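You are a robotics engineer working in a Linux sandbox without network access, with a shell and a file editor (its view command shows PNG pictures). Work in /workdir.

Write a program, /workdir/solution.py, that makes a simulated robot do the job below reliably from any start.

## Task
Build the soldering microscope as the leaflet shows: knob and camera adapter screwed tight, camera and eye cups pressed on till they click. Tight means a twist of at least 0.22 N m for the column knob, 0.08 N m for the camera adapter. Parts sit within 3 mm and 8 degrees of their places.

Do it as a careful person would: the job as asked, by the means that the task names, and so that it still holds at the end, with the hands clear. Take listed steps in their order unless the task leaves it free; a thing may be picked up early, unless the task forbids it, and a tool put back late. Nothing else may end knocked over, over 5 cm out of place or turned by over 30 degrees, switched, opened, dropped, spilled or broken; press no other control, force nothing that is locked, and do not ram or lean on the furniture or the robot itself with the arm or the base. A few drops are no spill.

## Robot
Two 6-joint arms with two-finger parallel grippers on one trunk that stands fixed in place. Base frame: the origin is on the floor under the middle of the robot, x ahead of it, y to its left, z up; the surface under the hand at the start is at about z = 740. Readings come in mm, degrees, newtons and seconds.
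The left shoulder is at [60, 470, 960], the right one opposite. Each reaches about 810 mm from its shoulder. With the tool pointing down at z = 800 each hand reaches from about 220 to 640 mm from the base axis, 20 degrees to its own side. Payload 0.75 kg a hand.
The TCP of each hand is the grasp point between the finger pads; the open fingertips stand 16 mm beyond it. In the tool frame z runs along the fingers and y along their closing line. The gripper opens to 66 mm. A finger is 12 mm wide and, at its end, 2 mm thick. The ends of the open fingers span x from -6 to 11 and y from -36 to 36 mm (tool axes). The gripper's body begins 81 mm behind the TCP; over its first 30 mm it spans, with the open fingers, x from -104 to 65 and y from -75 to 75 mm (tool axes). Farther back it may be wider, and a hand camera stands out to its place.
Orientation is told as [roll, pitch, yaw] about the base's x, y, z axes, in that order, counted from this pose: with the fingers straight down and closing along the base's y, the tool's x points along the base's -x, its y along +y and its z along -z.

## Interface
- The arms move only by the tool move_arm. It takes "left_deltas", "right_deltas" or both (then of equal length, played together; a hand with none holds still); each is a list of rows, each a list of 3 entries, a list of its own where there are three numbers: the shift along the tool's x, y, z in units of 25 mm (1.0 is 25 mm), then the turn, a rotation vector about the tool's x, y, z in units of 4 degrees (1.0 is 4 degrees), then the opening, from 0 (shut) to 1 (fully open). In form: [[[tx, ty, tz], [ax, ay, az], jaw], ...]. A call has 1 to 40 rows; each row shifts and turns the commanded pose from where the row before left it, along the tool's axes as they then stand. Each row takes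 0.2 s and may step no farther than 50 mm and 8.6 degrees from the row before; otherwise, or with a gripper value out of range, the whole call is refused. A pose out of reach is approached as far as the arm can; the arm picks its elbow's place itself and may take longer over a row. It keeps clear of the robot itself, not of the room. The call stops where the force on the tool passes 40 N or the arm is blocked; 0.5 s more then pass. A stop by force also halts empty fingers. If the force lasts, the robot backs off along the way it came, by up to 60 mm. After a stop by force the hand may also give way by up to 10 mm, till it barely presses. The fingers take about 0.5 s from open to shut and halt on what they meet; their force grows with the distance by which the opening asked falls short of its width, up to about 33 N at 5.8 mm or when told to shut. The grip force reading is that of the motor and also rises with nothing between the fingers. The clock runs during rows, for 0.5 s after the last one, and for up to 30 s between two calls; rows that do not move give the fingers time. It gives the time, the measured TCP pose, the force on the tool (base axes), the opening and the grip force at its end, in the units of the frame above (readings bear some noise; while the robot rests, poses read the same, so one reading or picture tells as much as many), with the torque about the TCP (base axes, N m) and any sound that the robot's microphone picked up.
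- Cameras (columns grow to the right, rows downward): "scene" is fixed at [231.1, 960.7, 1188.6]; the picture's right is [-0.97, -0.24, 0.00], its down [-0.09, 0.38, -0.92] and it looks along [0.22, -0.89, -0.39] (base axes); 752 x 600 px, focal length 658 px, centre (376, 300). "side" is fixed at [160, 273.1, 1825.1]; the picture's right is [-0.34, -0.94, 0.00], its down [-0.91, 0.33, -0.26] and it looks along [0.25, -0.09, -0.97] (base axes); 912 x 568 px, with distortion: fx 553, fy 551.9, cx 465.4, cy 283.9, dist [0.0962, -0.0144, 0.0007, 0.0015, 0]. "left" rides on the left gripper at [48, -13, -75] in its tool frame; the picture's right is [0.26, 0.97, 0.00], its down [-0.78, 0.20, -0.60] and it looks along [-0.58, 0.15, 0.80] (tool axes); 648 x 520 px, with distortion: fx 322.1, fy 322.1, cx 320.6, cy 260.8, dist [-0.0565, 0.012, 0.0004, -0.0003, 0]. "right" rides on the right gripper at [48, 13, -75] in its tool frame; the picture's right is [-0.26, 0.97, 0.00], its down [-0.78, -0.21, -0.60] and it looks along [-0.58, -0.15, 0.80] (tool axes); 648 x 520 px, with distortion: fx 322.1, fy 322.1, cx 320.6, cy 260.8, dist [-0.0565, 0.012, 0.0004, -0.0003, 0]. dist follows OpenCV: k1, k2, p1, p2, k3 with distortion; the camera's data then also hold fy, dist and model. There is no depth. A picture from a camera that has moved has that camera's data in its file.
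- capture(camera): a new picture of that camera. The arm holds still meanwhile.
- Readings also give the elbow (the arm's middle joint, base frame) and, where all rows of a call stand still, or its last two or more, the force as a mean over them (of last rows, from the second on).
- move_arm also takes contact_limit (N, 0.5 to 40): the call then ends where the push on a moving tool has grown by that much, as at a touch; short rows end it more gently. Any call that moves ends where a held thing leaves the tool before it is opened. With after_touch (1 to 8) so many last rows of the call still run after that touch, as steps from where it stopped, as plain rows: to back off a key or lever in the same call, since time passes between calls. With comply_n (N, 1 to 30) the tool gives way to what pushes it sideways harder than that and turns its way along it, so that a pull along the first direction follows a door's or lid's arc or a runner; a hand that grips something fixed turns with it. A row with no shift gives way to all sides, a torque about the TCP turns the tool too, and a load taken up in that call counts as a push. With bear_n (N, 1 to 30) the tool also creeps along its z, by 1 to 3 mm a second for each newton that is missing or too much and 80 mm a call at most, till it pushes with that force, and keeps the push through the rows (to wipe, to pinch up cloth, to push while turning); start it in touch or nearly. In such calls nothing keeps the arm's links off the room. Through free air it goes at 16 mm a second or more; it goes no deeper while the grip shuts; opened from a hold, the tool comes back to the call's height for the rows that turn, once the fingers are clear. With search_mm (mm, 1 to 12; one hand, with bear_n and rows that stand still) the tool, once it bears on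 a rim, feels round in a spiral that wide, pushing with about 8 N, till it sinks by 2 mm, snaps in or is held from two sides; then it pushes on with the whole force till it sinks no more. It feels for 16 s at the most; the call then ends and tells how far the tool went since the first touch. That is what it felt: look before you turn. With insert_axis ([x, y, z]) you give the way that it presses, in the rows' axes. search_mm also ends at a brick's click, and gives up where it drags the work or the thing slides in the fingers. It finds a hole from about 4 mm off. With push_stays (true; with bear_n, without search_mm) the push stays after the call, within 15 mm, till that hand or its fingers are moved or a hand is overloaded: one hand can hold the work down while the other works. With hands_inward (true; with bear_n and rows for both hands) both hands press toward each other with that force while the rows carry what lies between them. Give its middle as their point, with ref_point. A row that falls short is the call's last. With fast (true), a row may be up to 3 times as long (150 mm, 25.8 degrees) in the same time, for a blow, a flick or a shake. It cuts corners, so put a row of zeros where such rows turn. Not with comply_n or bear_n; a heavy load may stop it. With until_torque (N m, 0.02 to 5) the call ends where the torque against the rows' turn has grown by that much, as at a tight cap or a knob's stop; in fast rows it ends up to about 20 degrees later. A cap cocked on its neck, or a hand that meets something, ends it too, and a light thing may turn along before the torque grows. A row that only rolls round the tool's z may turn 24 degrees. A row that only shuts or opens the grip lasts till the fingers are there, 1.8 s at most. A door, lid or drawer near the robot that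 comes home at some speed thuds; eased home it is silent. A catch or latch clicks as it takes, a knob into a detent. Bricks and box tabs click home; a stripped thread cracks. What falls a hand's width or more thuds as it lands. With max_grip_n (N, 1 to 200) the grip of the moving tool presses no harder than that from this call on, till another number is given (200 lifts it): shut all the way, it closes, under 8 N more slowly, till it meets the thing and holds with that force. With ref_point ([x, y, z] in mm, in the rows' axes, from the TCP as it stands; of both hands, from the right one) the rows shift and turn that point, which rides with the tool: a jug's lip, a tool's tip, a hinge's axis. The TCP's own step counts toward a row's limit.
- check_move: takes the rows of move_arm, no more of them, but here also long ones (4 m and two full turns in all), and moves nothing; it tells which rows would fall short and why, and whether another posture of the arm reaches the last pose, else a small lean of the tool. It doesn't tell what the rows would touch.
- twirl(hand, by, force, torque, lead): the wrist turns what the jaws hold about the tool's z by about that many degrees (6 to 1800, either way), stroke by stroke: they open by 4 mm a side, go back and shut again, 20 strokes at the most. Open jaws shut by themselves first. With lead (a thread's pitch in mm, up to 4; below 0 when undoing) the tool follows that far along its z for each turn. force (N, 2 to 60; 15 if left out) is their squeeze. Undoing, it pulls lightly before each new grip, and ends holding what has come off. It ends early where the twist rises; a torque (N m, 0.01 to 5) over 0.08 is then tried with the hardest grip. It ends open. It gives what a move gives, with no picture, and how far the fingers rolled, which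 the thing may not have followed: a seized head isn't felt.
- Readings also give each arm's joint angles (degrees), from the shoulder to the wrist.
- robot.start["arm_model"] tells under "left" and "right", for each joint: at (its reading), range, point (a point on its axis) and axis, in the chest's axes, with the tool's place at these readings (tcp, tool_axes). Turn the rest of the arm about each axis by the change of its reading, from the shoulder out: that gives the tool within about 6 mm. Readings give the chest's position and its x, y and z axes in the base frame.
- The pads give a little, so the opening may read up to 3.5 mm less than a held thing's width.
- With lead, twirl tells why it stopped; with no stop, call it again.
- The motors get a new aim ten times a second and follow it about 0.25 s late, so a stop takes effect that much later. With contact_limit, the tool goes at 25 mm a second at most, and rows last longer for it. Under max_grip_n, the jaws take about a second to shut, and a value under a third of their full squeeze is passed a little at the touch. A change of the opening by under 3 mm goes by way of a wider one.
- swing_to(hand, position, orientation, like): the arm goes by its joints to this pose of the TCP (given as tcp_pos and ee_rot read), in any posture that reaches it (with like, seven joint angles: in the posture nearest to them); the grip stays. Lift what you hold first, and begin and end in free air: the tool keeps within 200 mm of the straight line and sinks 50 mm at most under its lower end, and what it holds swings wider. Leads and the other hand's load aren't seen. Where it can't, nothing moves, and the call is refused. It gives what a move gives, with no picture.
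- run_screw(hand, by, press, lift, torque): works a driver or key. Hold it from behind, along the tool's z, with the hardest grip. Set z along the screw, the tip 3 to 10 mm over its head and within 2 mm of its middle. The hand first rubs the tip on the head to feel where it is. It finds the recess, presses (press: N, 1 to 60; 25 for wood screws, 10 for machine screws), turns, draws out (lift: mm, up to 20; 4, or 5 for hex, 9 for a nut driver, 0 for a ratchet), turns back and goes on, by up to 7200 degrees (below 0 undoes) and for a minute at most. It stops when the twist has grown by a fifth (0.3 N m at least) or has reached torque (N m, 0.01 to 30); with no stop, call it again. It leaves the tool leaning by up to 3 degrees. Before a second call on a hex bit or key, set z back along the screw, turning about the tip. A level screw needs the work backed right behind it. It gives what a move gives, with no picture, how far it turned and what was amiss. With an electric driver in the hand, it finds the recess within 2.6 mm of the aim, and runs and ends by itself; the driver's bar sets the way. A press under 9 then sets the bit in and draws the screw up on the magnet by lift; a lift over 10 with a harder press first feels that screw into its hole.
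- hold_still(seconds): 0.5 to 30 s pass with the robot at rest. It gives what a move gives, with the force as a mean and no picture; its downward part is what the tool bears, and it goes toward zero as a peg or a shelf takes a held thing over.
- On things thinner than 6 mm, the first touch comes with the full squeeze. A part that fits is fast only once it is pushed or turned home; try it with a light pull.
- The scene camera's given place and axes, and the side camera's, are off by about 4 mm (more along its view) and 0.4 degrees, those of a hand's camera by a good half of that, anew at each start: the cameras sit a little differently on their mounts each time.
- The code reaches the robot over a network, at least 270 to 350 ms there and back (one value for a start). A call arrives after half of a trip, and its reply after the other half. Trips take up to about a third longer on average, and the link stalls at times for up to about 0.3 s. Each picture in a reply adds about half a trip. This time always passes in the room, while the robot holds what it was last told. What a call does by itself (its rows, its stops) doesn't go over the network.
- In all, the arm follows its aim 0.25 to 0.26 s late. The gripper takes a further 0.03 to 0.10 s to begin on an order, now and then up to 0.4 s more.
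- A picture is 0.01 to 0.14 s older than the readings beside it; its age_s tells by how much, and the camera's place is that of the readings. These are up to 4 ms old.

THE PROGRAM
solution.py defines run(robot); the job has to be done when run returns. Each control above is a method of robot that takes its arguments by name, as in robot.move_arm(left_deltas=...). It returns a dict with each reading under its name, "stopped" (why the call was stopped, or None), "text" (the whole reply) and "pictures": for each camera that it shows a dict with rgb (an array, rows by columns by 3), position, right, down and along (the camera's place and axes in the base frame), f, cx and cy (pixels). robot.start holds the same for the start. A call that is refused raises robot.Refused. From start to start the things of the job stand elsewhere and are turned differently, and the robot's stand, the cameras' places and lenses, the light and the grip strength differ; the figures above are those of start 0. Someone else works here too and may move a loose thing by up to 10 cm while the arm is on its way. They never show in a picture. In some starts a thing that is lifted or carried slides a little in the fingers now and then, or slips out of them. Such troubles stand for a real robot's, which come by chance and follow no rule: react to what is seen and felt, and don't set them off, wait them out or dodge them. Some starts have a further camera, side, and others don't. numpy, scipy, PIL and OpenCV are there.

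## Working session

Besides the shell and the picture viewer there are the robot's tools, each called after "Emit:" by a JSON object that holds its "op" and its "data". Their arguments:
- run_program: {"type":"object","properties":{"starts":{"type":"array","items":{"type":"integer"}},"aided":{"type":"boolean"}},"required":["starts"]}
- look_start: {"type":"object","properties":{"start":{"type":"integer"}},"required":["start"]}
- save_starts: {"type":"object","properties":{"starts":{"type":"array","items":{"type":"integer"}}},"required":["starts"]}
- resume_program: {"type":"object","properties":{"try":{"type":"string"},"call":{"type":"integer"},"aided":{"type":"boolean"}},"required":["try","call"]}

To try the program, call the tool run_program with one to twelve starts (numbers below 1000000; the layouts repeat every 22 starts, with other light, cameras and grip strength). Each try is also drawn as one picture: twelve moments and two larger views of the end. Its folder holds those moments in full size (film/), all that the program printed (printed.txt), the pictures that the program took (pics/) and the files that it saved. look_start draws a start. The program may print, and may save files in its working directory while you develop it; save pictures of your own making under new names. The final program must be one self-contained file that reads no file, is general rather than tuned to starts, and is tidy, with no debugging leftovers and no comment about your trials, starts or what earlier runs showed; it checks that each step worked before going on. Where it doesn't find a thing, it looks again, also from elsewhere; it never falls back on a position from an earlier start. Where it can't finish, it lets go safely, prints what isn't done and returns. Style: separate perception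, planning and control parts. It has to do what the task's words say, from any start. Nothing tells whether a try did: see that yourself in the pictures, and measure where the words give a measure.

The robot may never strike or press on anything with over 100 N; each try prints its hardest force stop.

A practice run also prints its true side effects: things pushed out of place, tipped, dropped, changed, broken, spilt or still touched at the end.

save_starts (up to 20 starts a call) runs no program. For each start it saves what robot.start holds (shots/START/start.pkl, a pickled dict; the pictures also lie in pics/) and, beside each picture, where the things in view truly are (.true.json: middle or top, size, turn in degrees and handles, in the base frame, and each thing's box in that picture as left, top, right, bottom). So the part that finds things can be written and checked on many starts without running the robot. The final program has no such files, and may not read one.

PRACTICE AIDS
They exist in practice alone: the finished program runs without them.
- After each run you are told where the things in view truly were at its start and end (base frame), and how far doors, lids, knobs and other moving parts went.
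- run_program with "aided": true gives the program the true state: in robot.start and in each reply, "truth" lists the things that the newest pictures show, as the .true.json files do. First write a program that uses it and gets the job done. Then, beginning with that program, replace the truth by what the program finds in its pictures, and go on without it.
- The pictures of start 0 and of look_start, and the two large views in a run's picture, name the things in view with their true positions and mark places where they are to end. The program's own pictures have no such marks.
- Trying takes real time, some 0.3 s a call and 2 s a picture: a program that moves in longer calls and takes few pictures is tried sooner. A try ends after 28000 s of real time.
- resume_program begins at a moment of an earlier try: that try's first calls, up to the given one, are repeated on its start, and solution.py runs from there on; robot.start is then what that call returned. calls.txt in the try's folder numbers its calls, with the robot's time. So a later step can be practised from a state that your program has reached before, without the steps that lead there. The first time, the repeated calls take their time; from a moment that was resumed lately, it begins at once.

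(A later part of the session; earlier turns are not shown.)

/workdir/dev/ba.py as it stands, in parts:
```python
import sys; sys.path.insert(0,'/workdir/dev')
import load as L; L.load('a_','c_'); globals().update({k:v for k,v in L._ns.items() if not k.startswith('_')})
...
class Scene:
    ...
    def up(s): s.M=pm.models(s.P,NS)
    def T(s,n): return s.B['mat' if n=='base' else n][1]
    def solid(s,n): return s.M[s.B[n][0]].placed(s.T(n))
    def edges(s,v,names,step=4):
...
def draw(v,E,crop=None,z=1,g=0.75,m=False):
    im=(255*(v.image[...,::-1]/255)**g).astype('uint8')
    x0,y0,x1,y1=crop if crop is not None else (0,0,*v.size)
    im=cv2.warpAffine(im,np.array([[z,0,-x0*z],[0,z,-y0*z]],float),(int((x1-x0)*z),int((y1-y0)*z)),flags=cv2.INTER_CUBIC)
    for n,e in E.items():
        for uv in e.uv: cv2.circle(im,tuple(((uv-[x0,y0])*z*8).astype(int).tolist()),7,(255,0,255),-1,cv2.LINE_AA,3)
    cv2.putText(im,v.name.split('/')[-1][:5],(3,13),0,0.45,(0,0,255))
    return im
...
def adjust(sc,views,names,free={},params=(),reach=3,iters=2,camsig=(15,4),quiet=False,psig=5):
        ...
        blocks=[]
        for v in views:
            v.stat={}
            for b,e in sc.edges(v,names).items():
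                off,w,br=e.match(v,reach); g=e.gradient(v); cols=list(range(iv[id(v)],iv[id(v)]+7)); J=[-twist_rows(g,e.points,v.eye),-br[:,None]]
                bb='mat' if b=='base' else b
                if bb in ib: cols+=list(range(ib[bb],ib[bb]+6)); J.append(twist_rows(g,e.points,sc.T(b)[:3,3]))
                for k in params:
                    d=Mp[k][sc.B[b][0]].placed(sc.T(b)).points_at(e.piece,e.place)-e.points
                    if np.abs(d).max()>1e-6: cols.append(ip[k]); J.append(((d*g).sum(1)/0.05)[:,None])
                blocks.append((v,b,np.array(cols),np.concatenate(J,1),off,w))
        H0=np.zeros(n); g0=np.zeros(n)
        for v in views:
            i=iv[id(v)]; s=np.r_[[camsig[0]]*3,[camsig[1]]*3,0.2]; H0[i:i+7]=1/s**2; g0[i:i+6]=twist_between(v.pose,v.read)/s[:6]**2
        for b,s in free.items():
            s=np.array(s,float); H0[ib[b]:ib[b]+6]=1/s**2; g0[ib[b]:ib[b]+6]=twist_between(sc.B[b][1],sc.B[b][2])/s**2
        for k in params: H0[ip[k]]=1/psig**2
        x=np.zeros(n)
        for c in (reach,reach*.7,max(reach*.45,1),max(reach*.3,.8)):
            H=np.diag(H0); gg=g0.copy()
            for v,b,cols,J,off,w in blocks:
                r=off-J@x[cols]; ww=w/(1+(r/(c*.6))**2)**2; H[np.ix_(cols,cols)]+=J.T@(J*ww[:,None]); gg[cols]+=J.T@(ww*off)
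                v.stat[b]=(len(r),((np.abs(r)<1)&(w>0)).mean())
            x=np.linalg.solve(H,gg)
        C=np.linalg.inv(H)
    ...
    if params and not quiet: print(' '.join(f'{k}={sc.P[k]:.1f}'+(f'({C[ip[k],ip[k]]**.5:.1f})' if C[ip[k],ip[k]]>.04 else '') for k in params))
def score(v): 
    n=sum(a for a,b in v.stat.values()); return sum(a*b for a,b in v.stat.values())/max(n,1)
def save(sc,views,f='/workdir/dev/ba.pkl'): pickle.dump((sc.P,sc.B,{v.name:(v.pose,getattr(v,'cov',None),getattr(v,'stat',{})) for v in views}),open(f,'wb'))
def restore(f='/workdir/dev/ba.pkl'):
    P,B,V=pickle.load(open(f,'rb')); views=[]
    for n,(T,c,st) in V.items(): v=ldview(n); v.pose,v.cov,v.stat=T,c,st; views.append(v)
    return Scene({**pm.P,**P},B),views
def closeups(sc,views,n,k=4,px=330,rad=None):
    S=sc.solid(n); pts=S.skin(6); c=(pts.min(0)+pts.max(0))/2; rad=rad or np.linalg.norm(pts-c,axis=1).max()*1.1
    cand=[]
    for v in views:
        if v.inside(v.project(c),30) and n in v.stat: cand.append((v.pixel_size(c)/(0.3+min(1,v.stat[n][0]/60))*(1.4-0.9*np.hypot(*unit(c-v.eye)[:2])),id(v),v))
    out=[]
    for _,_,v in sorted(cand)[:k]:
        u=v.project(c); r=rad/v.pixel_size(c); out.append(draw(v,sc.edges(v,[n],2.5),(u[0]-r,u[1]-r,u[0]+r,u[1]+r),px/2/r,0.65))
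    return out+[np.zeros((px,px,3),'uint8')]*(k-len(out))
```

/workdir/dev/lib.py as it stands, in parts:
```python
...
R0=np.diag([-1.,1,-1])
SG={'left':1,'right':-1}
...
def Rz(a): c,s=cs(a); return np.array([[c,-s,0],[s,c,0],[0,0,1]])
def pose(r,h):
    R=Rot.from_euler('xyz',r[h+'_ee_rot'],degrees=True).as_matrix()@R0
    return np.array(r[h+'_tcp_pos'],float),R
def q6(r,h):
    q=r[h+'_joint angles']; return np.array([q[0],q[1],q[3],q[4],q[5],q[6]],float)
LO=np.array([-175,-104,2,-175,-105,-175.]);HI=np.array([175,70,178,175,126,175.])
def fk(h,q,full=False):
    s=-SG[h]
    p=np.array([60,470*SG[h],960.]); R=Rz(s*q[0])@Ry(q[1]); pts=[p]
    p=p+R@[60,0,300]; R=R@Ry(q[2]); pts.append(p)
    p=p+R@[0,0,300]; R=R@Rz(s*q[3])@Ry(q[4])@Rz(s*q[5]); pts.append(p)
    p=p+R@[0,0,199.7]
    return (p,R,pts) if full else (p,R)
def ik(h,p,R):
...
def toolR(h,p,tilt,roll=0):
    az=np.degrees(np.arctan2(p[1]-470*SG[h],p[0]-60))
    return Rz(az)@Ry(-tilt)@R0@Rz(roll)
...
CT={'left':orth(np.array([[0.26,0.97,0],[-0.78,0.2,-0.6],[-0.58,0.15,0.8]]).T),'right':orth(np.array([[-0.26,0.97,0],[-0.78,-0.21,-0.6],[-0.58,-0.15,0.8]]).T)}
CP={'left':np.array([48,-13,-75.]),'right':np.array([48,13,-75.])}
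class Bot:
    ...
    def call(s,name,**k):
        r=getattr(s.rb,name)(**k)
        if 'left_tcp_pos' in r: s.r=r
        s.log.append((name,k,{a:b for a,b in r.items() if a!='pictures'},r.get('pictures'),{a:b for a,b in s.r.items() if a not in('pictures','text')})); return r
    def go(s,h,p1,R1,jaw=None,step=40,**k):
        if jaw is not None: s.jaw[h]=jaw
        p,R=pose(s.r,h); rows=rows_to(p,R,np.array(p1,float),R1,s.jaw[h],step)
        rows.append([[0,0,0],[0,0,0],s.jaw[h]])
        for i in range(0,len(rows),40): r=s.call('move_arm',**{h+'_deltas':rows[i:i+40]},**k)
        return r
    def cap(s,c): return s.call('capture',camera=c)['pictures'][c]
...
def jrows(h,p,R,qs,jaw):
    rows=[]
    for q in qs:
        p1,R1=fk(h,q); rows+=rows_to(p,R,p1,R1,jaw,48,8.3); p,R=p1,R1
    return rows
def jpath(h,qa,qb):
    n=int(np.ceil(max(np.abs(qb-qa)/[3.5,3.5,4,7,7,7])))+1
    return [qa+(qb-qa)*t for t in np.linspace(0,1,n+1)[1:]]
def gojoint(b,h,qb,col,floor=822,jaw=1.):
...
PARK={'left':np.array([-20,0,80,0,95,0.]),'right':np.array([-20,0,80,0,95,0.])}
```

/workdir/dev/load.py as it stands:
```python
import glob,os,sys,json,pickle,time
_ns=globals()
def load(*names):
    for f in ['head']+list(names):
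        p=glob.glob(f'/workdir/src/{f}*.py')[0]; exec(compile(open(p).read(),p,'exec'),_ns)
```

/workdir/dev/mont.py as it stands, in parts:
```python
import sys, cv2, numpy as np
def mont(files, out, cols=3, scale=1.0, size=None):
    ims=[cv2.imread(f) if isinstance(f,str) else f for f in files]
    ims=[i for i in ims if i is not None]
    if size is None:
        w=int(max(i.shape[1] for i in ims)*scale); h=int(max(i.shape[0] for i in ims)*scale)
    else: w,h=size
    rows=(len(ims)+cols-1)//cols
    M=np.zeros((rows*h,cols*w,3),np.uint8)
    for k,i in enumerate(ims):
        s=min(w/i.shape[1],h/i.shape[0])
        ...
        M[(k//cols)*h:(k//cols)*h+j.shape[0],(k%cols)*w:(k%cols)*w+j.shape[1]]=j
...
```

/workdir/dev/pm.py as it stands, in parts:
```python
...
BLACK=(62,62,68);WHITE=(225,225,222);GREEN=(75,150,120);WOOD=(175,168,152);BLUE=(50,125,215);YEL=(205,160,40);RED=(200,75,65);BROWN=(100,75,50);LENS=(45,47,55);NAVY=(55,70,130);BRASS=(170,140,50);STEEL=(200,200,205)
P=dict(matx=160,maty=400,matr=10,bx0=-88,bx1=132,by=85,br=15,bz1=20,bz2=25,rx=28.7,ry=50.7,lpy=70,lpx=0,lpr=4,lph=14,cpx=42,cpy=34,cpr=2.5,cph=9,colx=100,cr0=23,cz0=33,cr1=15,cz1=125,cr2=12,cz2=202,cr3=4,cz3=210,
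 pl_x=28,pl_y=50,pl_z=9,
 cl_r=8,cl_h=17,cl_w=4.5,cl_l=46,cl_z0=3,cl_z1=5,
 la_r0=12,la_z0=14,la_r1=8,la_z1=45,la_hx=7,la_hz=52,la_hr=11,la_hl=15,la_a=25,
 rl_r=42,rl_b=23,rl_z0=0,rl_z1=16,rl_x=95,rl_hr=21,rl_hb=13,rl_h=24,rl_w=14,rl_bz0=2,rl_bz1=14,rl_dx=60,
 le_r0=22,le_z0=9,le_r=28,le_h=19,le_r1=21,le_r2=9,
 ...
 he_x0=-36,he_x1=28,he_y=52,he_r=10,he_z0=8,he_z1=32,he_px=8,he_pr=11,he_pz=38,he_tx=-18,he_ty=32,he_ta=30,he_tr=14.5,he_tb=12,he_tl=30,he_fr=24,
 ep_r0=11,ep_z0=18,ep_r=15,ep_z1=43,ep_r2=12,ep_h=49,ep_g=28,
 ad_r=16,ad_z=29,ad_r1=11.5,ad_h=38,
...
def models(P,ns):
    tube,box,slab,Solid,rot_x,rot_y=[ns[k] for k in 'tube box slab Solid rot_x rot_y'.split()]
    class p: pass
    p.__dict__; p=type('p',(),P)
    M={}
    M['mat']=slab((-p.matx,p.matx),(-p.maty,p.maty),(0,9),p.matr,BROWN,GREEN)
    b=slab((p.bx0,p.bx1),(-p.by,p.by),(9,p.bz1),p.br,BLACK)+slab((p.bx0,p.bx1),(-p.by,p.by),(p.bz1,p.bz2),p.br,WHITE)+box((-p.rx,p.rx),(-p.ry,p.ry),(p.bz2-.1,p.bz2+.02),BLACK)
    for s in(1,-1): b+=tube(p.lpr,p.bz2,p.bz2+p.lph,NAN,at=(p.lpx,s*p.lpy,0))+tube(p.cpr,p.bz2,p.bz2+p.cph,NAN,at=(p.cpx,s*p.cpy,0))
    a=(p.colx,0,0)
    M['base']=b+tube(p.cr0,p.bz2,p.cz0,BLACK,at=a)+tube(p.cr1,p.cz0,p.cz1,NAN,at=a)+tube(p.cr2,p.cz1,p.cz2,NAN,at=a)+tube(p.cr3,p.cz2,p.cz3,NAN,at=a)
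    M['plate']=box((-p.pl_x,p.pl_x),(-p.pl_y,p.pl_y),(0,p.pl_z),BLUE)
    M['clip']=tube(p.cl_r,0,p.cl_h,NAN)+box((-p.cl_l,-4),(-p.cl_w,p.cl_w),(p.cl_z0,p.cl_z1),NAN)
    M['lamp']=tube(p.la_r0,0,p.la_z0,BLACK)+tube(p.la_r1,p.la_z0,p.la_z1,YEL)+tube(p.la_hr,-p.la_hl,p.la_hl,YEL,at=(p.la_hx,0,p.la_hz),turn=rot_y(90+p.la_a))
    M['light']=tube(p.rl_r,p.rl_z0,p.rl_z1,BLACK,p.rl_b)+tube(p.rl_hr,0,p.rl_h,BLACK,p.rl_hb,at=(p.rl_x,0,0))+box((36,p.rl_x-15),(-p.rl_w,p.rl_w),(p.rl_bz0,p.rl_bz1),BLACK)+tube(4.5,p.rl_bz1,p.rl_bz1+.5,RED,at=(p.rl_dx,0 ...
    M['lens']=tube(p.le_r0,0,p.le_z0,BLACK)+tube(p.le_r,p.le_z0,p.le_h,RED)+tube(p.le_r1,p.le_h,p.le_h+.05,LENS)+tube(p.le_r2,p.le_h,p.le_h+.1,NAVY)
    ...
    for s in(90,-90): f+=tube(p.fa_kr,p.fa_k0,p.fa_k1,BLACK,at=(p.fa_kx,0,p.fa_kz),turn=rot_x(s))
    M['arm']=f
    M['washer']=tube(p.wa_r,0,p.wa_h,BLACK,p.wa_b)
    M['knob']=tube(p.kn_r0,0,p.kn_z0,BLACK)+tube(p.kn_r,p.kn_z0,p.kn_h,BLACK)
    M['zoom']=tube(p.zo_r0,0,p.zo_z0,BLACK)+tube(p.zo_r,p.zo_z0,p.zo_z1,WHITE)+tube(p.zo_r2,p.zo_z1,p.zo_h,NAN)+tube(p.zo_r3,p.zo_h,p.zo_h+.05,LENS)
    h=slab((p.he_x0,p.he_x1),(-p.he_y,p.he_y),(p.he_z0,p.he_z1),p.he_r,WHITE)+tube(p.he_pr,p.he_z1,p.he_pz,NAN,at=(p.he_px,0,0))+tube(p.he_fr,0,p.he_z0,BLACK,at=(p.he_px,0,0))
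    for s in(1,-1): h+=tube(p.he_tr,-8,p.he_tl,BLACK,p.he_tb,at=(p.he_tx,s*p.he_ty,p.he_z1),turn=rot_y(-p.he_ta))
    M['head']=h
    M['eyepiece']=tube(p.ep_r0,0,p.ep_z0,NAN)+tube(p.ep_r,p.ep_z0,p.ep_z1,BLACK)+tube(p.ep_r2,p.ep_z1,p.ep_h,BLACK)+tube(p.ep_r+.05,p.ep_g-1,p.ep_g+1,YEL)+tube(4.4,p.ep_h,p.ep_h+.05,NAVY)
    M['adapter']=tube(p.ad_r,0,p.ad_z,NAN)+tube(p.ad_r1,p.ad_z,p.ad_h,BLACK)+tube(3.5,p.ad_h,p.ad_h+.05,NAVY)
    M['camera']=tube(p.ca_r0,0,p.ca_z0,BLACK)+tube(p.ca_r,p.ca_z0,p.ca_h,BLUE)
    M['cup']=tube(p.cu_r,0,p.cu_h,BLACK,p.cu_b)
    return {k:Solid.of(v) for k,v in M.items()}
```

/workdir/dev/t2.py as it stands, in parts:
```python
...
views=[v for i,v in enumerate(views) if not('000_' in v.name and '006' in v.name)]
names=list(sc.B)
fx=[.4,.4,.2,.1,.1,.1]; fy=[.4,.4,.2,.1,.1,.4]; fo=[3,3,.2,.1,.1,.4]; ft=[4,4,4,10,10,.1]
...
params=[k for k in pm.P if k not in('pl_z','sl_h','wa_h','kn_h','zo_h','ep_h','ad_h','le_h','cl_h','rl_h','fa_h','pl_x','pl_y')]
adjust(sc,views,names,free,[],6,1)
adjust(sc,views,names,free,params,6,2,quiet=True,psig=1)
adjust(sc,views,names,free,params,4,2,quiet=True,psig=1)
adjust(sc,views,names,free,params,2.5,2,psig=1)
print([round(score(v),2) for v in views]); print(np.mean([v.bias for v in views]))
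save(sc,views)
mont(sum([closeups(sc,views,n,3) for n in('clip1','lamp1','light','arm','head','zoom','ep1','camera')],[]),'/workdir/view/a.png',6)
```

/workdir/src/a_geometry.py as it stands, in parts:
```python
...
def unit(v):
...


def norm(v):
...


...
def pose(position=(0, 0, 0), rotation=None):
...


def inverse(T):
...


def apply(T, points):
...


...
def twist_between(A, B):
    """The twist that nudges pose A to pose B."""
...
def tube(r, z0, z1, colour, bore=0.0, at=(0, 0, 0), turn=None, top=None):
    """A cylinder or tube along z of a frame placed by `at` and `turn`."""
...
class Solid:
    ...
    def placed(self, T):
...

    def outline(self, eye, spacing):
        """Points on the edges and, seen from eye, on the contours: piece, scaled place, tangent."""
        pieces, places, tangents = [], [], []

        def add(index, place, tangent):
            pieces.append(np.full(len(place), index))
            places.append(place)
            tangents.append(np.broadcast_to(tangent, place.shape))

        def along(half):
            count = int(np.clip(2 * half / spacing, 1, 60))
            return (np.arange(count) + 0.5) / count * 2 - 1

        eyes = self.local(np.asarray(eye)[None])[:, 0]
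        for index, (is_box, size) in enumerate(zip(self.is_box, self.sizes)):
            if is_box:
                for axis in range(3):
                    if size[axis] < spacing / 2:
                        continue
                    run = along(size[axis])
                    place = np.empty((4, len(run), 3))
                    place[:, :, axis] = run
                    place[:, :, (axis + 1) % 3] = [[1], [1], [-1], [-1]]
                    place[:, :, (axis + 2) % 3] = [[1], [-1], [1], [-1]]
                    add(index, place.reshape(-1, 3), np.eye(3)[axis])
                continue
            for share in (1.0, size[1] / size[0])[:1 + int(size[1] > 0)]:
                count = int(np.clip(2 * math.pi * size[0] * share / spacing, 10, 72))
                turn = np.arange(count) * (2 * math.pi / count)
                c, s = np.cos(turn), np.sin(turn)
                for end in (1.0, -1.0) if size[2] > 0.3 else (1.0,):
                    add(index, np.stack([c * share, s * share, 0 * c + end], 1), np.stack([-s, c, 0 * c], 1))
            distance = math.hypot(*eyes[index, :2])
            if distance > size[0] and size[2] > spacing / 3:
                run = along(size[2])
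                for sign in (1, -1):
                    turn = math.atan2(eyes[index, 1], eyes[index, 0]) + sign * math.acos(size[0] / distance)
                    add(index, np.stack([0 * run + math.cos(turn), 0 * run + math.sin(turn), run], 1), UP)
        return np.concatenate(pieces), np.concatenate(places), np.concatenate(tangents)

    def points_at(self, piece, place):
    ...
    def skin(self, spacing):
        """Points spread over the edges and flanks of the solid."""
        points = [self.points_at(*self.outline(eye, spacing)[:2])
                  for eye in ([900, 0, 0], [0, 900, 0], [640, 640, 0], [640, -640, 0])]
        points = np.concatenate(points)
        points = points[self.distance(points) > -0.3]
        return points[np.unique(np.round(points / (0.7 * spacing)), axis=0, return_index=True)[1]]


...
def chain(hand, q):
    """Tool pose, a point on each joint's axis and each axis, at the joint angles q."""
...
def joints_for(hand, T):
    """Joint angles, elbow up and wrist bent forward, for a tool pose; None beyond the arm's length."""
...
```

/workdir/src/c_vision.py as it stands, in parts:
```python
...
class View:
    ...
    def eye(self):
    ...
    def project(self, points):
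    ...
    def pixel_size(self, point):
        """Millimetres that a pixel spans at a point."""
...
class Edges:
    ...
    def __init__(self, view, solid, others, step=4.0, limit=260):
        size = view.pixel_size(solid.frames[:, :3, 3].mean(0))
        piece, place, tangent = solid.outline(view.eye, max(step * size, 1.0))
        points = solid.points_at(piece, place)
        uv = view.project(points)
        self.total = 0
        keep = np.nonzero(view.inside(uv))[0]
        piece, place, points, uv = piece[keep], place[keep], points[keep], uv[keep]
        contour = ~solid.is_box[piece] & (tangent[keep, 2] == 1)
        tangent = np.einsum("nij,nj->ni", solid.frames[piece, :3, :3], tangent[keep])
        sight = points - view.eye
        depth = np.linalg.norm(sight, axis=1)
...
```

View /workdir/view/a.png

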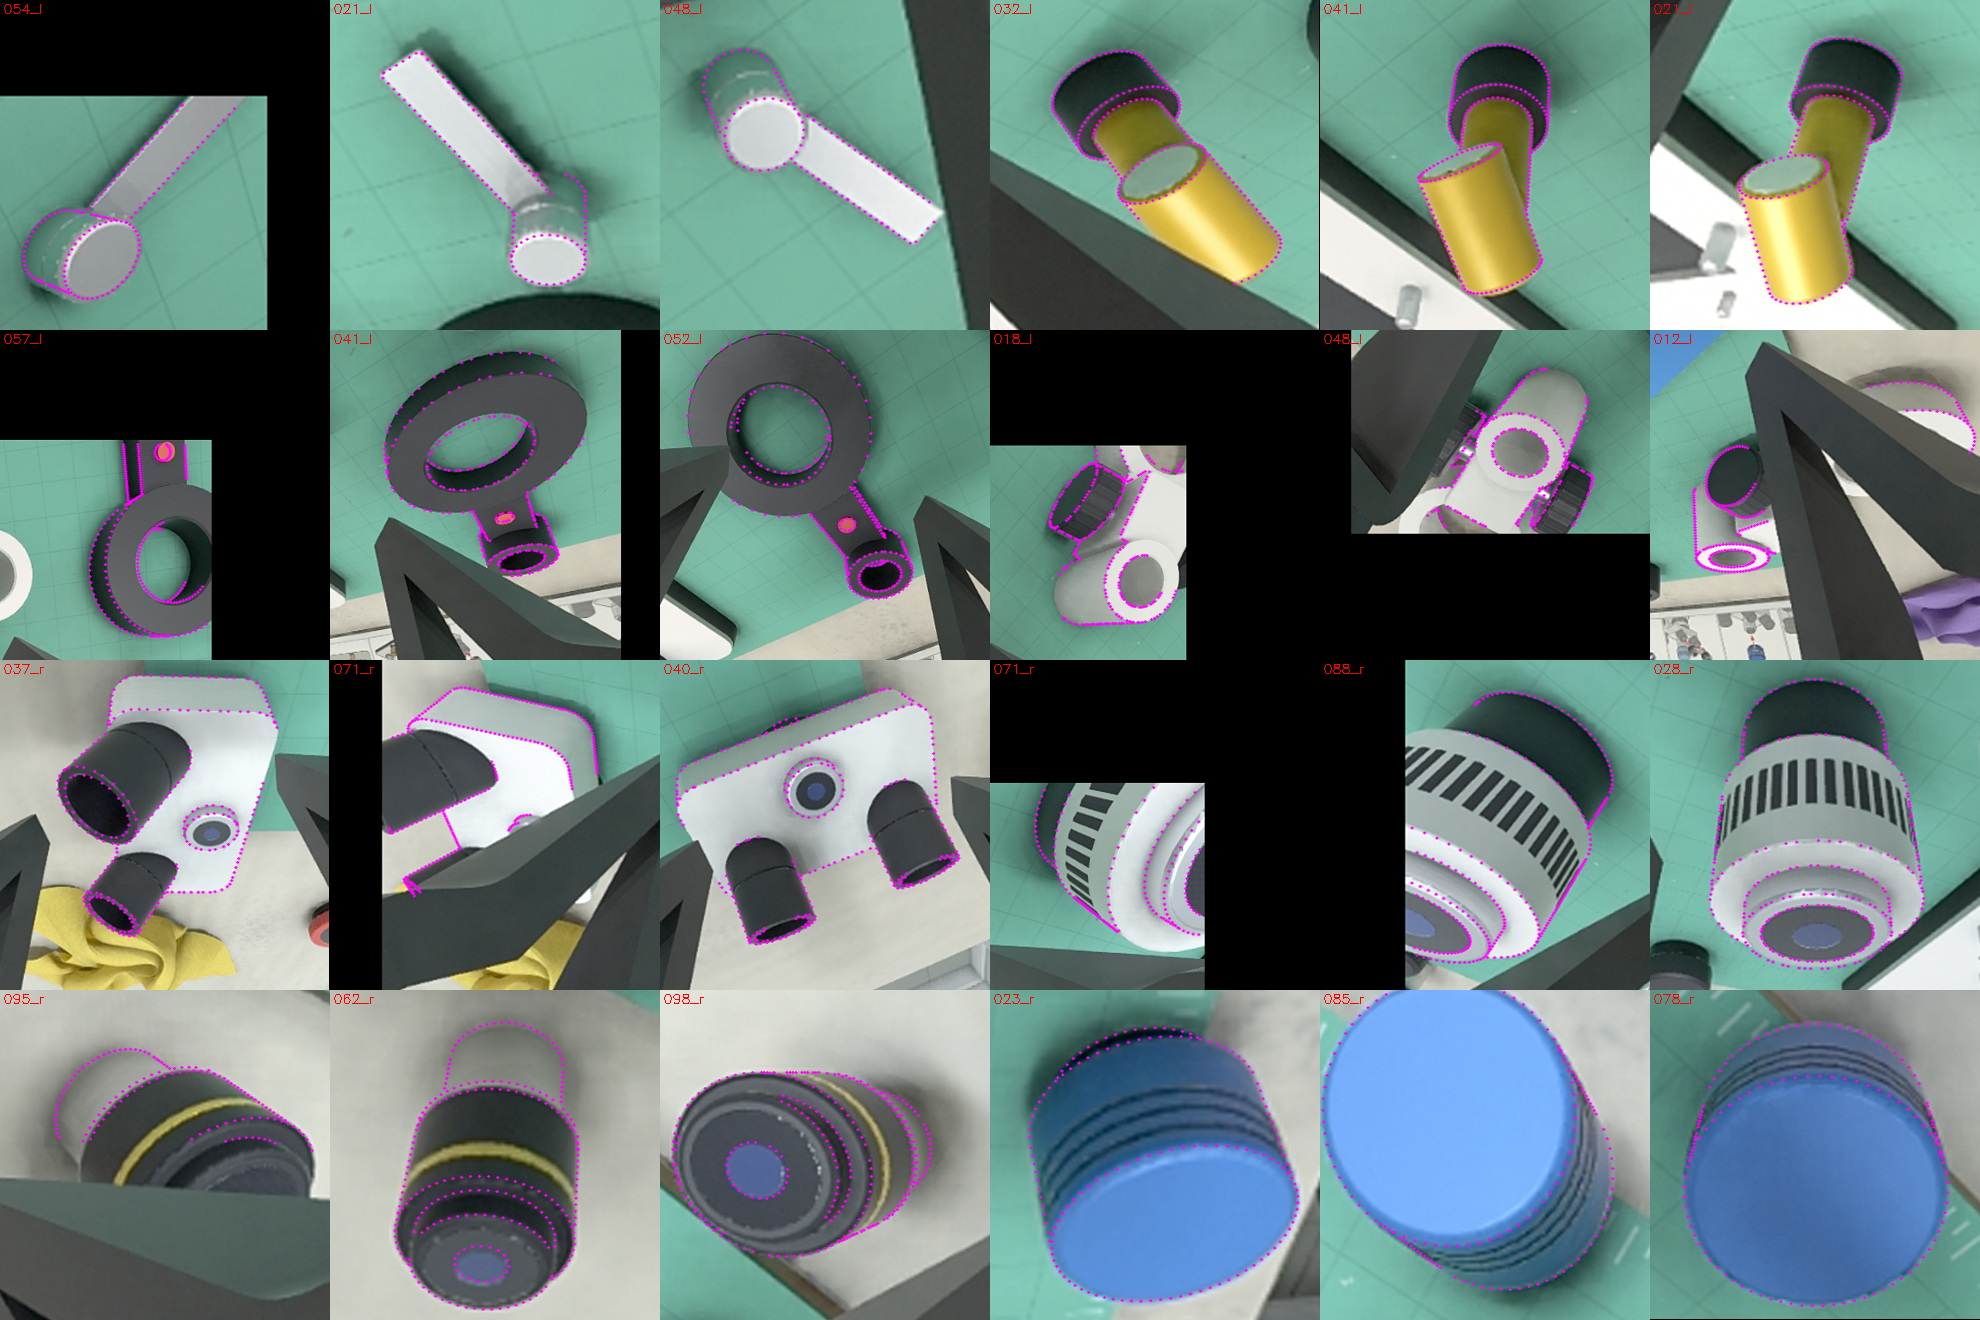

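```bash
cd /workdir; python3 - <<'E'
s=open('dev/ba.py').read()
s=s.replace("d=Mp[k][sc.B[b][0]].placed(sc.T(b)).points_at(e.piece,e.place)-e.points","""A,Bm=sc.M[sc.B[b][0]],Mp[k][sc.B[b][0]]
                    if np.array_equal(A.sizes,Bm.sizes) and np.array_equal(A.frames,Bm.frames): continue
                    pl=e.place.copy(); rr=np.hypot(pl[:,0],pl[:,1]); m=~A.is_box[e.piece]&(rr<0.99); pl[m,:2]*=((Bm.sizes[e.piece[m],1]/Bm.sizes[e.piece[m],0])/rr[m])[:,None]
                    d=Bm.placed(sc.T(b)).points_at(e.piece,pl)-e.points""")
s=s.replace("/(0.3+min(1,v.stat[n][0]/60))*(1.4-0.9*np.hypot(*unit(c-v.eye)[:2]))","*(1+norm(v.project(c)-v.centre)/250)*(1.4-0.9*np.hypot(*unit(c-v.eye)[:2]))")
s=s.replace("for k in params: H0[ip[k]]=1/psig**2","for k in params: H0[ip[k]]=1/psig**2+1e-9")
s=s.replace("def score(v): \n    n=sum(a for a,b in v.stat.values()); return sum(a*b for a,b in v.stat.values())/max(n,1)","def score(v): \n    n=sum(a for a,b in v.stat.values()); return float(sum(a*b for a,b in v.stat.values())/max(n,1))")
open('dev/ba.py','w').write(s)
s=open('dev/pm.py').read()
s=s.replace("box((-p.rx,p.rx),","box((p.lpx-p.rx,p.lpx+p.rx),").replace("ep_g=28,","ep_g=28,ep_r1=14.5,ep_z2=37,").replace("tube(p.ep_r,p.ep_z0,p.ep_z1,BLACK)","tube(p.ep_r1,p.ep_z0,p.ep_z2,BLACK)+tube(p.ep_r,p.ep_z2,p.ep_z1,BLACK)").replace("tube(p.ep_r+.05,p.ep_g-1,p.ep_g+1,YEL)","tube(p.ep_r1+.05,p.ep_g-1,p.ep_g+1,YEL)")
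open('dev/pm.py','w').write(s)
s=open('dev/t2.py').read()
s=s.replace("names=list(sc.B)","names=list(sc.B); sc.P.update(rx=28.6,cr3=4.5,cz2=204,cz3=212,ep_g=32,ep_z0=21,rl_b=24.5,fa_b=25.5,cl_z0=5.5,cl_z1=7,la_hx=3.3); sc.up()")
s=s.replace("adjust(sc,views,names,free,[],6,1)\nadjust(sc,views,names,free,params,6,2,quiet=True,psig=1)\n","").replace("print([round(score(v),2) for v in views]); print(np.mean([v.bias for v in views]))","print(np.mean([score(v) for v in views]))").replace("2.5,2,psig=1","2.5,3,psig=1")
s=s.replace("mont(sum([closeups(sc,views,n,3) for n in('clip1','lamp1','light','arm','head','zoom','ep1','camera')],[]),'/workdir/view/a.png',6)","""ims=sum([closeups(sc,views,n,2) for n in('arm','knob','adapter','lens','cup1','washer')],[])
for v in views:
    if v.name[-12:] in('073_left.png','075_left.png','103_right.png'[1:],'107_right.png'[1:]):
        u=v.project(apply(sc.T('mat'),[101,0,200])); ims.append(draw(v,sc.edges(v,['base'],2.5),(u[0]-45,u[1]-45,u[0]+45,u[1]+45),330/90))
    if v.name[-12:] in('067_left.png','069_left.png'):
        u=v.project(apply(sc.T('mat'),[25,0,27])); ims.append(draw(v,sc.edges(v,['base'],3),(u[0]-110,u[1]-110,u[0]+110,u[1]+110),330/220))
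mont(ims,'/workdir/view/a.png',6)""")
open('dev/t2.py','w').write(s)
E
cd dev; time OMP_NUM_THREADS=1 python3 t2.py
cat > t3.py <<'E'
from ba import *
sc,views=restore()
np.set_printoptions(precision=2,suppress=True,linewidth=200)
for h in HANDS:
    M=pose(lib.CP[h],lib.CT[h]); D=[]
    for v in views:
        if v.hand!=h: continue
        q=joints_for(h,v.read@inverse(M)); T,pts,ax=chain(h,q)
        J=np.array([np.r_[np.radians(np.cross(a,v.read[:3,3]-p)),a] for p,a in zip(pts,ax)]).T
        e=twist_between(v.read,v.pose); R=T[:3,:3]; Jm=np.block([[R,0*R],[0*R,R]])
        # gravity torques (unit masses at elbow, wrist, tool)
        tq=lambda P,js:np.array([np.cross(P-pts[j],-UP)@ax[j]/1000 if j in js else 0 for j in range(6)])
        mid=pts[3]+T[:3,2]*100
        G=[tq(pts[2],[1]),tq(pts[3],[1]),tq(pts[3],[2]),tq(mid,[1])-tq(pts[3],[1]),tq(mid,[2])-tq(pts[3],[2]),tq(mid,[3]),tq(mid,[4])]
        D.append((q,J,Jm,e,v.cov+np.diag([.2,.2,.2,.05,.05,.05])**2,np.array(G).T,v.name[-13:-9]))
    for name,f in (('off',lambda d:d[1]),('off+mount',lambda d:np.c_[d[1],d[2]]),('+grav',lambda d:np.c_[d[1],d[2],d[1]@d[5]]),('+base',lambda d:np.c_[d[1],d[2],d[1]@d[5],np.eye(6)[:,:3]])):
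        A=np.concatenate([np.linalg.cholesky(np.linalg.inv(d[4])).T@f(d) for d in D]); b=np.concatenate([np.linalg.cholesky(np.linalg.inv(d[4])).T@d[3] for d in D])
        x=np.linalg.solve(A.T@A+np.eye(A.shape[1])*1e-2,A.T@b); r=np.array([d[3]-f(d)@x for d in D])
        print(h,name,x,'rms',np.median(np.abs(r),0)*1.5)
    print('joint resid',np.median(np.abs([np.linalg.solve(d[1],rr) for d,rr in zip(D,r)]),0)*1.5,'meas sd',np.median([np.diag(d[4])**.5 for d in D],0))
E
python3 t3.py
```

```text
matx=160.3 maty=400.4 matr=8.3(0.3) bx0=-84.4 bx1=134.0 by=84.2 br=17.6 bz1=23.2 bz2=27.2 rx=28.4 ry=50.4 lpy=69.1 lpx=2.9 lpr=3.9 lph=13.7 cpx=44.9 cpy=34.1 cpr=2.4 cph=8.2 colx=101.0 cr0=23.8 cz0=33.7 cr1=17.0 cz1=119.4 cr2=12.5 cz2=204.1(0.3) cr3=4.0 cz3=213.3(0.3) cl_r=7.0 cl_w=4.4 cl_l=45.9 cl_z0=6.6(0.3) cl_z1=6.7 la_r0=12.8 la_z0=15.5 la_r1=8.8 la_z1=46.3(0.3) la_hx=3.4 la_hz=50.2 la_hr=9.8 la_hl=13.9 la_a=27.9(0.3) rl_r=42.0 rl_b=23.9 rl_z0=1.0 rl_z1=15.7 rl_x=98.0 rl_hr=19.8 rl_hb=12.7 rl_w=13.7 rl_bz0=1.1 rl_bz1=11.7 rl_dx=61.0(0.2) le_r0=22.3 le_z0=10.3 le_r=27.8 le_r1=20.8 le_r2=9.4 sl_r=17.8 sl_b=13.0 fa_r=36.9 fa_b=25.3 fa_z0=0.9(0.2) fa_z1=17.6 fa_x=98.1 fa_hr=20.9 fa_hb=12.7 fa_x0=44.2 fa_x1=81.4 fa_w=18.7 fa_bz0=3.0(0.4) fa_bz1=39.0 fa_kx=63.2 fa_kz=21.6 fa_kr=16.8 fa_k0=27.1 fa_k1=43.8 fa_nw=15.9 fa_nz=17.2(0.3) wa_r=18.7 wa_b=13.1 kn_r=19.8 kn_r0=17.7(0.3) kn_z0=11.7(0.3) zo_r0=24.3 zo_z0=32.2 zo_r=28.9 zo_z1=69.6 zo_r2=19.7 zo_r3=14.9 he_x0=-31.8(0.5) he_x1=26.2(0.5) he_y=52.0 he_r=10.3(0.2) he_z0=8.9(0.2) he_z1=31.9 he_px=9.2(0.5) he_pr=11.5 he_pz=36.6(0.2) he_tx=-19.5(0.5) he_ty=33.0 he_ta=29.9(0.2) he_tr=14.8 he_tb=11.7 he_tl=29.3 he_fr=16.1(0.3) ep_r0=11.3 ep_z0=22.5 ep_r=15.0 ep_z1=43.8 ep_r2=11.7 ep_g=24.2(0.2) ep_r1=14.8 ep_z2=39.4(0.5) ad_r=15.8 ad_z=31.9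 ad_r1=11.5 ca_r=21.8 ca_h=32.8(0.2) ca_r0=16.5(0.3) ca_z0=7.7(0.3) cu_r=17.0 cu_b=12.2 cu_h=13.0
0.8563407603485849
left off [ 0.91  0.01  0.33 -1.33 -1.84  2.29] rms [3.04 1.81 1.29 0.21 0.28 0.17]
left off+mount [ 1.   -0.42  0.58 -1.42 -1.72  1.85 -2.84 -0.73  2.82  0.17 -0.24 -0.59] rms [1.64 1.45 0.56 0.16 0.11 0.14]
left +grav [ 1.   -0.26  0.27 -1.42 -1.72  1.86 -2.9  -0.73  3.38  0.18 -0.22 -0.59  3.12 -2.    1.59 -0.42 -0.77  3.52  1.35] rms [1.49 1.41 0.42 0.15 0.11 0.13]
left +base [ 0.57 -0.06 -0.05 -1.45 -1.49  1.63 -2.65 -0.64  2.97  0.13 -0.17 -0.5  -0.68  0.53 -0.71 -0.39  0.66  1.58 -0.18 -5.65 -0.67  0.13] rms [0.32 0.34 0.27 0.08 0.12 0.05]
joint resid [0.07 0.08 0.08 0.17 0.08 0.24] meas sd [0.41 0.35 0.29 0.07 0.08 0.06]
right off [-0.04 -0.02 -0.4  -0.32  1.   -2.38] rms [1.75 1.06 1.28 0.21 0.26 0.06]
right off+mount [-0.02  0.15 -0.33 -0.32  0.83 -1.53 -0.97 -1.09 -2.3   0.    0.06 -0.83] rms [0.83 0.78 0.51 0.15 0.13 0.04]
right +grav [-0.02 -0.09  0.14 -0.3   0.83 -1.57 -0.97 -1.18 -2.7   0.04  0.03 -0.8  -3.    2.09 -2.33  0.52 -0.04 -1.65 -2.69] rms [0.7  0.8  0.36 0.15 0.1  0.03]
right +base [ 0.05  0.02  0.14 -0.29  0.66 -1.52 -0.89 -1.1  -1.71  0.02  0.03 -0.79 -0.65  0.37 -0.47 -0.69  1.06 -0.13 -1.15  2.1  -0.02  1.52] rms [0.28 0.33 0.32 0.12 0.08 0.03]
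joint resid [0.08 0.08 0.09 0.13 0.12 0.19] meas sd [0.37 0.34 0.33 0.07 0.09 0.07]
real	1m2.524s
user	0m59.115s
sys	0m3.351s
```

View /workdir/view/a.png

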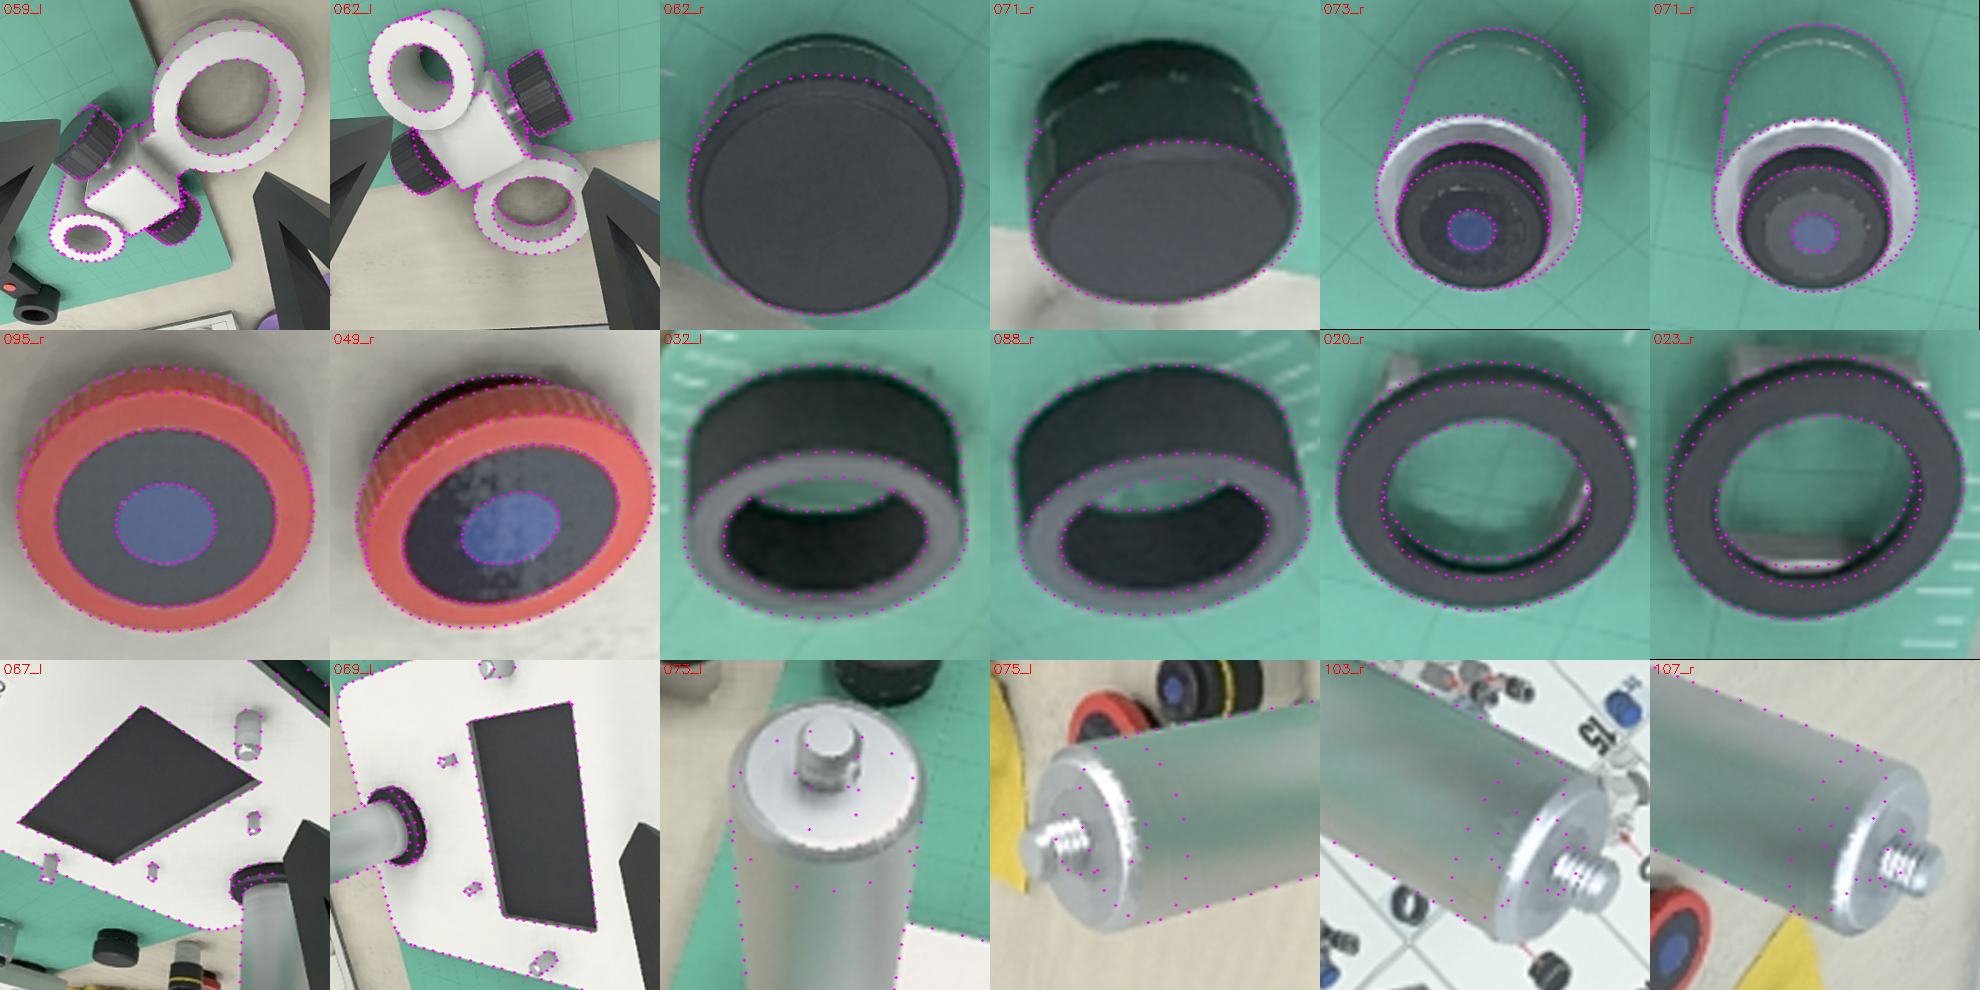

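```bash
cd /workdir
python3 - <<'E'
s=open('/workdir/src/c_vision.py').read()
s=s.replace("""        size = view.pixel_size(solid.frames[:, :3, 3].mean(0))
        piece, place, tangent = solid.outline(view.eye, max(step * size, 1.0))
""","""        sizes = np.linalg.norm(solid.frames[:, :3, 3] - view.eye, axis=1) / view.focal[0]
        piece, place, tangent = solid.outline(view.eye, np.maximum(step * sizes, 1.0))
""")
open('/workdir/src/c_vision.py','w').write(s)
s=open('/workdir/src/a_geometry.py').read()
s=s.replace("def outline(self, eye, spacing):","def outline(self, eye, spacings):").replace("def along(half):\n","def along(half, spacing):\n").replace("along(size[axis])","along(size[axis], spacing)").replace("along(size[2])","along(size[2], spacing)")
s=s.replace("for index, (is_box, size) in enumerate(zip(self.is_box, self.sizes)):","for index, (is_box, size, spacing) in enumerate(zip(self.is_box, self.sizes, spacings)):")
s=s.replace("self.outline(eye, spacing)[:2]","self.outline(eye, [spacing] * len(self))[:2]")
open('/workdir/src/a_geometry.py','w').write(s)
E
cat > solution.py <<'E'
import sys; sys.path.insert(0,'/workdir/dev')
from lib import *
np.set_printoptions(precision=2,suppress=True,linewidth=200)
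def run(robot):
    b=Bot(robot); rng=np.random.default_rng(0); col=(550,-110)
    f=open('out.txt','w'); P=lambda *a:print(*a,file=f,flush=True)
    for h in SG: gojoint(b,h,PARK[h],col)
    h='right'; p=np.array([560,-200,920.]); R=toolR(h,p,35); gojoint(b,h,ik(h,p,R),(550,100))
    P('err',pose(b.r,h)[0]-p, q6(b.r,h)-ik(h,p,R))
    def step(rows,**k):
        p0,R0_=pose(b.r,h); b.call('move_arm',**{h+'_deltas':[[list(R0_.T@np.array(d,float)/25),[0,0,0],1.] for d in rows]},**k); return pose(b.r,h)[0]-p0
    P('zero',[step([[0,0,0]]) for k in range(3)])
    for ax in range(3):
        for s in (1,-1):
            d=np.eye(3)[ax]*s; P('step',d,np.array([step([d]) for k in range(6)]).cumsum(0).tolist().__repr__().replace('000000','')[:0],*np.array([step([d]) for k in range(0)]))
            L=b.log[-7:]; P('   ',*[np.array(l[4][h+'_tcp_pos'])-L[0][4][h+'_tcp_pos'] for l in L[1:]],'F',b.r[h+'_wrist_force'])
    for d in ([10,0,0],[-10,0,0],[0,10,0],[0,-10,0],[0,0,10],[0,0,-10]):
        P('big',d,step([d]),step([[0,0,0]]*5),b.r[h+'_wrist_force'])
    # gripper pictures
    p=np.array([400,-60,930.]); R=Rz(0)@R0; gojoint(b,h,ik(h,p,R),(550,300))
    for j in (1,.7,.4,.15,0):
        b.call('move_arm',right_deltas=[[[0,0,0],[0,0,0],j]]*4); b.cap('right'); P('jaw',j,b.r['right_opening'],b.r['right_gripper_force'],len(b.log))
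    b.call('move_arm',right_deltas=[[[0,0,0],[0,0,0],.6]]*4)
    tp=np.array([330,170,960.]); 
    for tilt,roll in ((55,0),):
        q=ik('left',tp,toolR('left',tp,tilt,roll)); gojoint(b,'left',q,col,jaw=.6)
    for roll in (0,-45,-90,45):
        gojoint(b,h,ik(h,p,R@Rz(roll)),(550,300),jaw=.6); b.cap('left'); P('view',roll,len(b.log))
    gojoint(b,'left',PARK['left'],col)
    bl=np.array([712,268,741.]);br=np.array([712,-150,741.]);v=np.array([150,0,263.]);n=np.array([-.87,0,.5])
    for a,bb in ((.92,.17),(.8,.17),(.85,.45),(.85,.72)):
        c=bl+(br-bl)*a+v*bb
        for d in (125,150,180,220,260):
            best=None
            for k in range(4000):
                R=Rz(rng.normal()*20)@toolR(h,c,rng.uniform(20,90),rng.uniform(-170,170)); ray=CT[h]@[0,-.1,1]; w=R@ray/np.linalg.norm(ray)
                if -w@n<.8 or (best and -w@n<best[0]): continue
                p=c-w*d-R@CP[h]; q=ik(h,p,R)
                if q is None or (q<LO+3).any() or (q>HI-3).any() or q[2]<25 or abs(q[3])>80 or q[4]<15: continue
                Q=p+G@R.T; pts=fk(h,q,True)[2]; A=np.array([pts[1]+(pts[2]-pts[1])*t for t in np.linspace(0,1,10)]+[pts[2]+(p-pts[2])*t for t in(0.2,0.4)])
                dc=lambda P:np.sqrt((P[:,0]-col[0])**2+(P[:,1]-col[1])**2+np.maximum(P[:,2]-960,0)**2).min()
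                if ((Q-bl)@n).min()<12 or Q[:,2].min()<795 or dc(Q)<45 or dc(A)<60: continue
                best=(-w@n,q)
            if best: break
        if best:
            if a==.92: q=best[1].copy(); q[0]=20; q[1]=30; gojoint(b,h,q,col,700)
            rows=jrows(h,*pose(b.r,h),jpath(h,q6(b.r,h),best[1]),1.); b.call('move_arm',right_deltas=rows[:40]); b.cap(h); P('leaf',a,bb,d,best[0],b.r['stopped'])
    b.save()
E
```

```text
(no output)
```

Emit:
{"op": "run_program", "data": {"starts": [13]}}

```text
start 13: the program ran to its end; ended at 134 s after 85 calls; force stops 0; side effects: none; picture: runs/007_start13/film.png
truly, at the start (base frame, mm): blue stage plate middle [328.0, 231.0, 753.0], turned -63.0 degrees; stage clip middle [386.0, 118.0, 757.0], turned -75.0 degrees; stage clip middle [274.0, 4.0, 748.0], turned 161.0 degrees; yellow spot lamp middle [411.0, 32.0, 782.0], turned 166.0 degrees; yellow spot lamp middle [320.0, -199.0, 782.0], turned -65.0 degrees; ring light middle [510.0, 105.0, 761.0], turned -90.0 degrees; red guard lens middle [717.0, -356.0, 750.0], turned 169.0 degrees; brass spacer sleeve middle [280.0, -471.0, 757.0], turned 122.0 degrees; focus arm middle [457.0, 278.0, 771.0], turned -162.0 degrees; black column washer middle [322.0, -372.0, 758.0], turned -90.0 degrees; zoom body middle [401.0, -296.0, 788.0], turned -134.0 degrees; prism head middle [571.0, -502.0, 781.0], turned -2.0 degrees; eyepiece middle [643.0, -285.0, 764.0], turned 95.0 degrees; eyepiece middle [293.0, -568.0, 764.0], turned 4.0 degrees; column knob middle [576.0, -301.0, 761.0], turned -109.0 degrees; camera adapter middle [493.0, -366.0, 768.0], turned 2.0 degrees
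truly, at the end (base frame, mm): blue stage plate middle [328.0, 231.0, 753.0], turned -63.0 degrees; stage clip middle [386.0, 118.0, 757.0], turned -75.0 degrees; stage clip middle [274.0, 4.0, 748.0], turned 161.0 degrees; yellow spot lamp middle [411.0, 32.0, 782.0], turned 166.0 degrees; yellow spot lamp middle [320.0, -199.0, 782.0], turned -65.0 degrees; ring light middle [510.0, 105.0, 761.0], turned -90.0 degrees; red guard lens middle [717.0, -356.0, 750.0], turned 169.0 degrees; brass spacer sleeve middle [280.0, -471.0, 757.0], turned 122.0 degrees; focus arm middle [457.0, 278.0, 771.0], turned -162.0 degrees; black column washer middle [322.0, -372.0, 758.0], turned -90.0 degrees; zoom body middle [401.0, -296.0, 788.0], turned -134.0 degrees; prism head middle [571.0, -502.0, 781.0], turned -2.0 degrees; eyepiece middle [643.0, -285.0, 764.0], turned 95.0 degrees; eyepiece middle [293.0, -568.0, 764.0], turned 4.0 degrees; column knob middle [576.0, -301.0, 761.0], turned -109.0 degrees; camera adapter middle [493.0, -366.0, 768.0], turned 2.0 degrees
```

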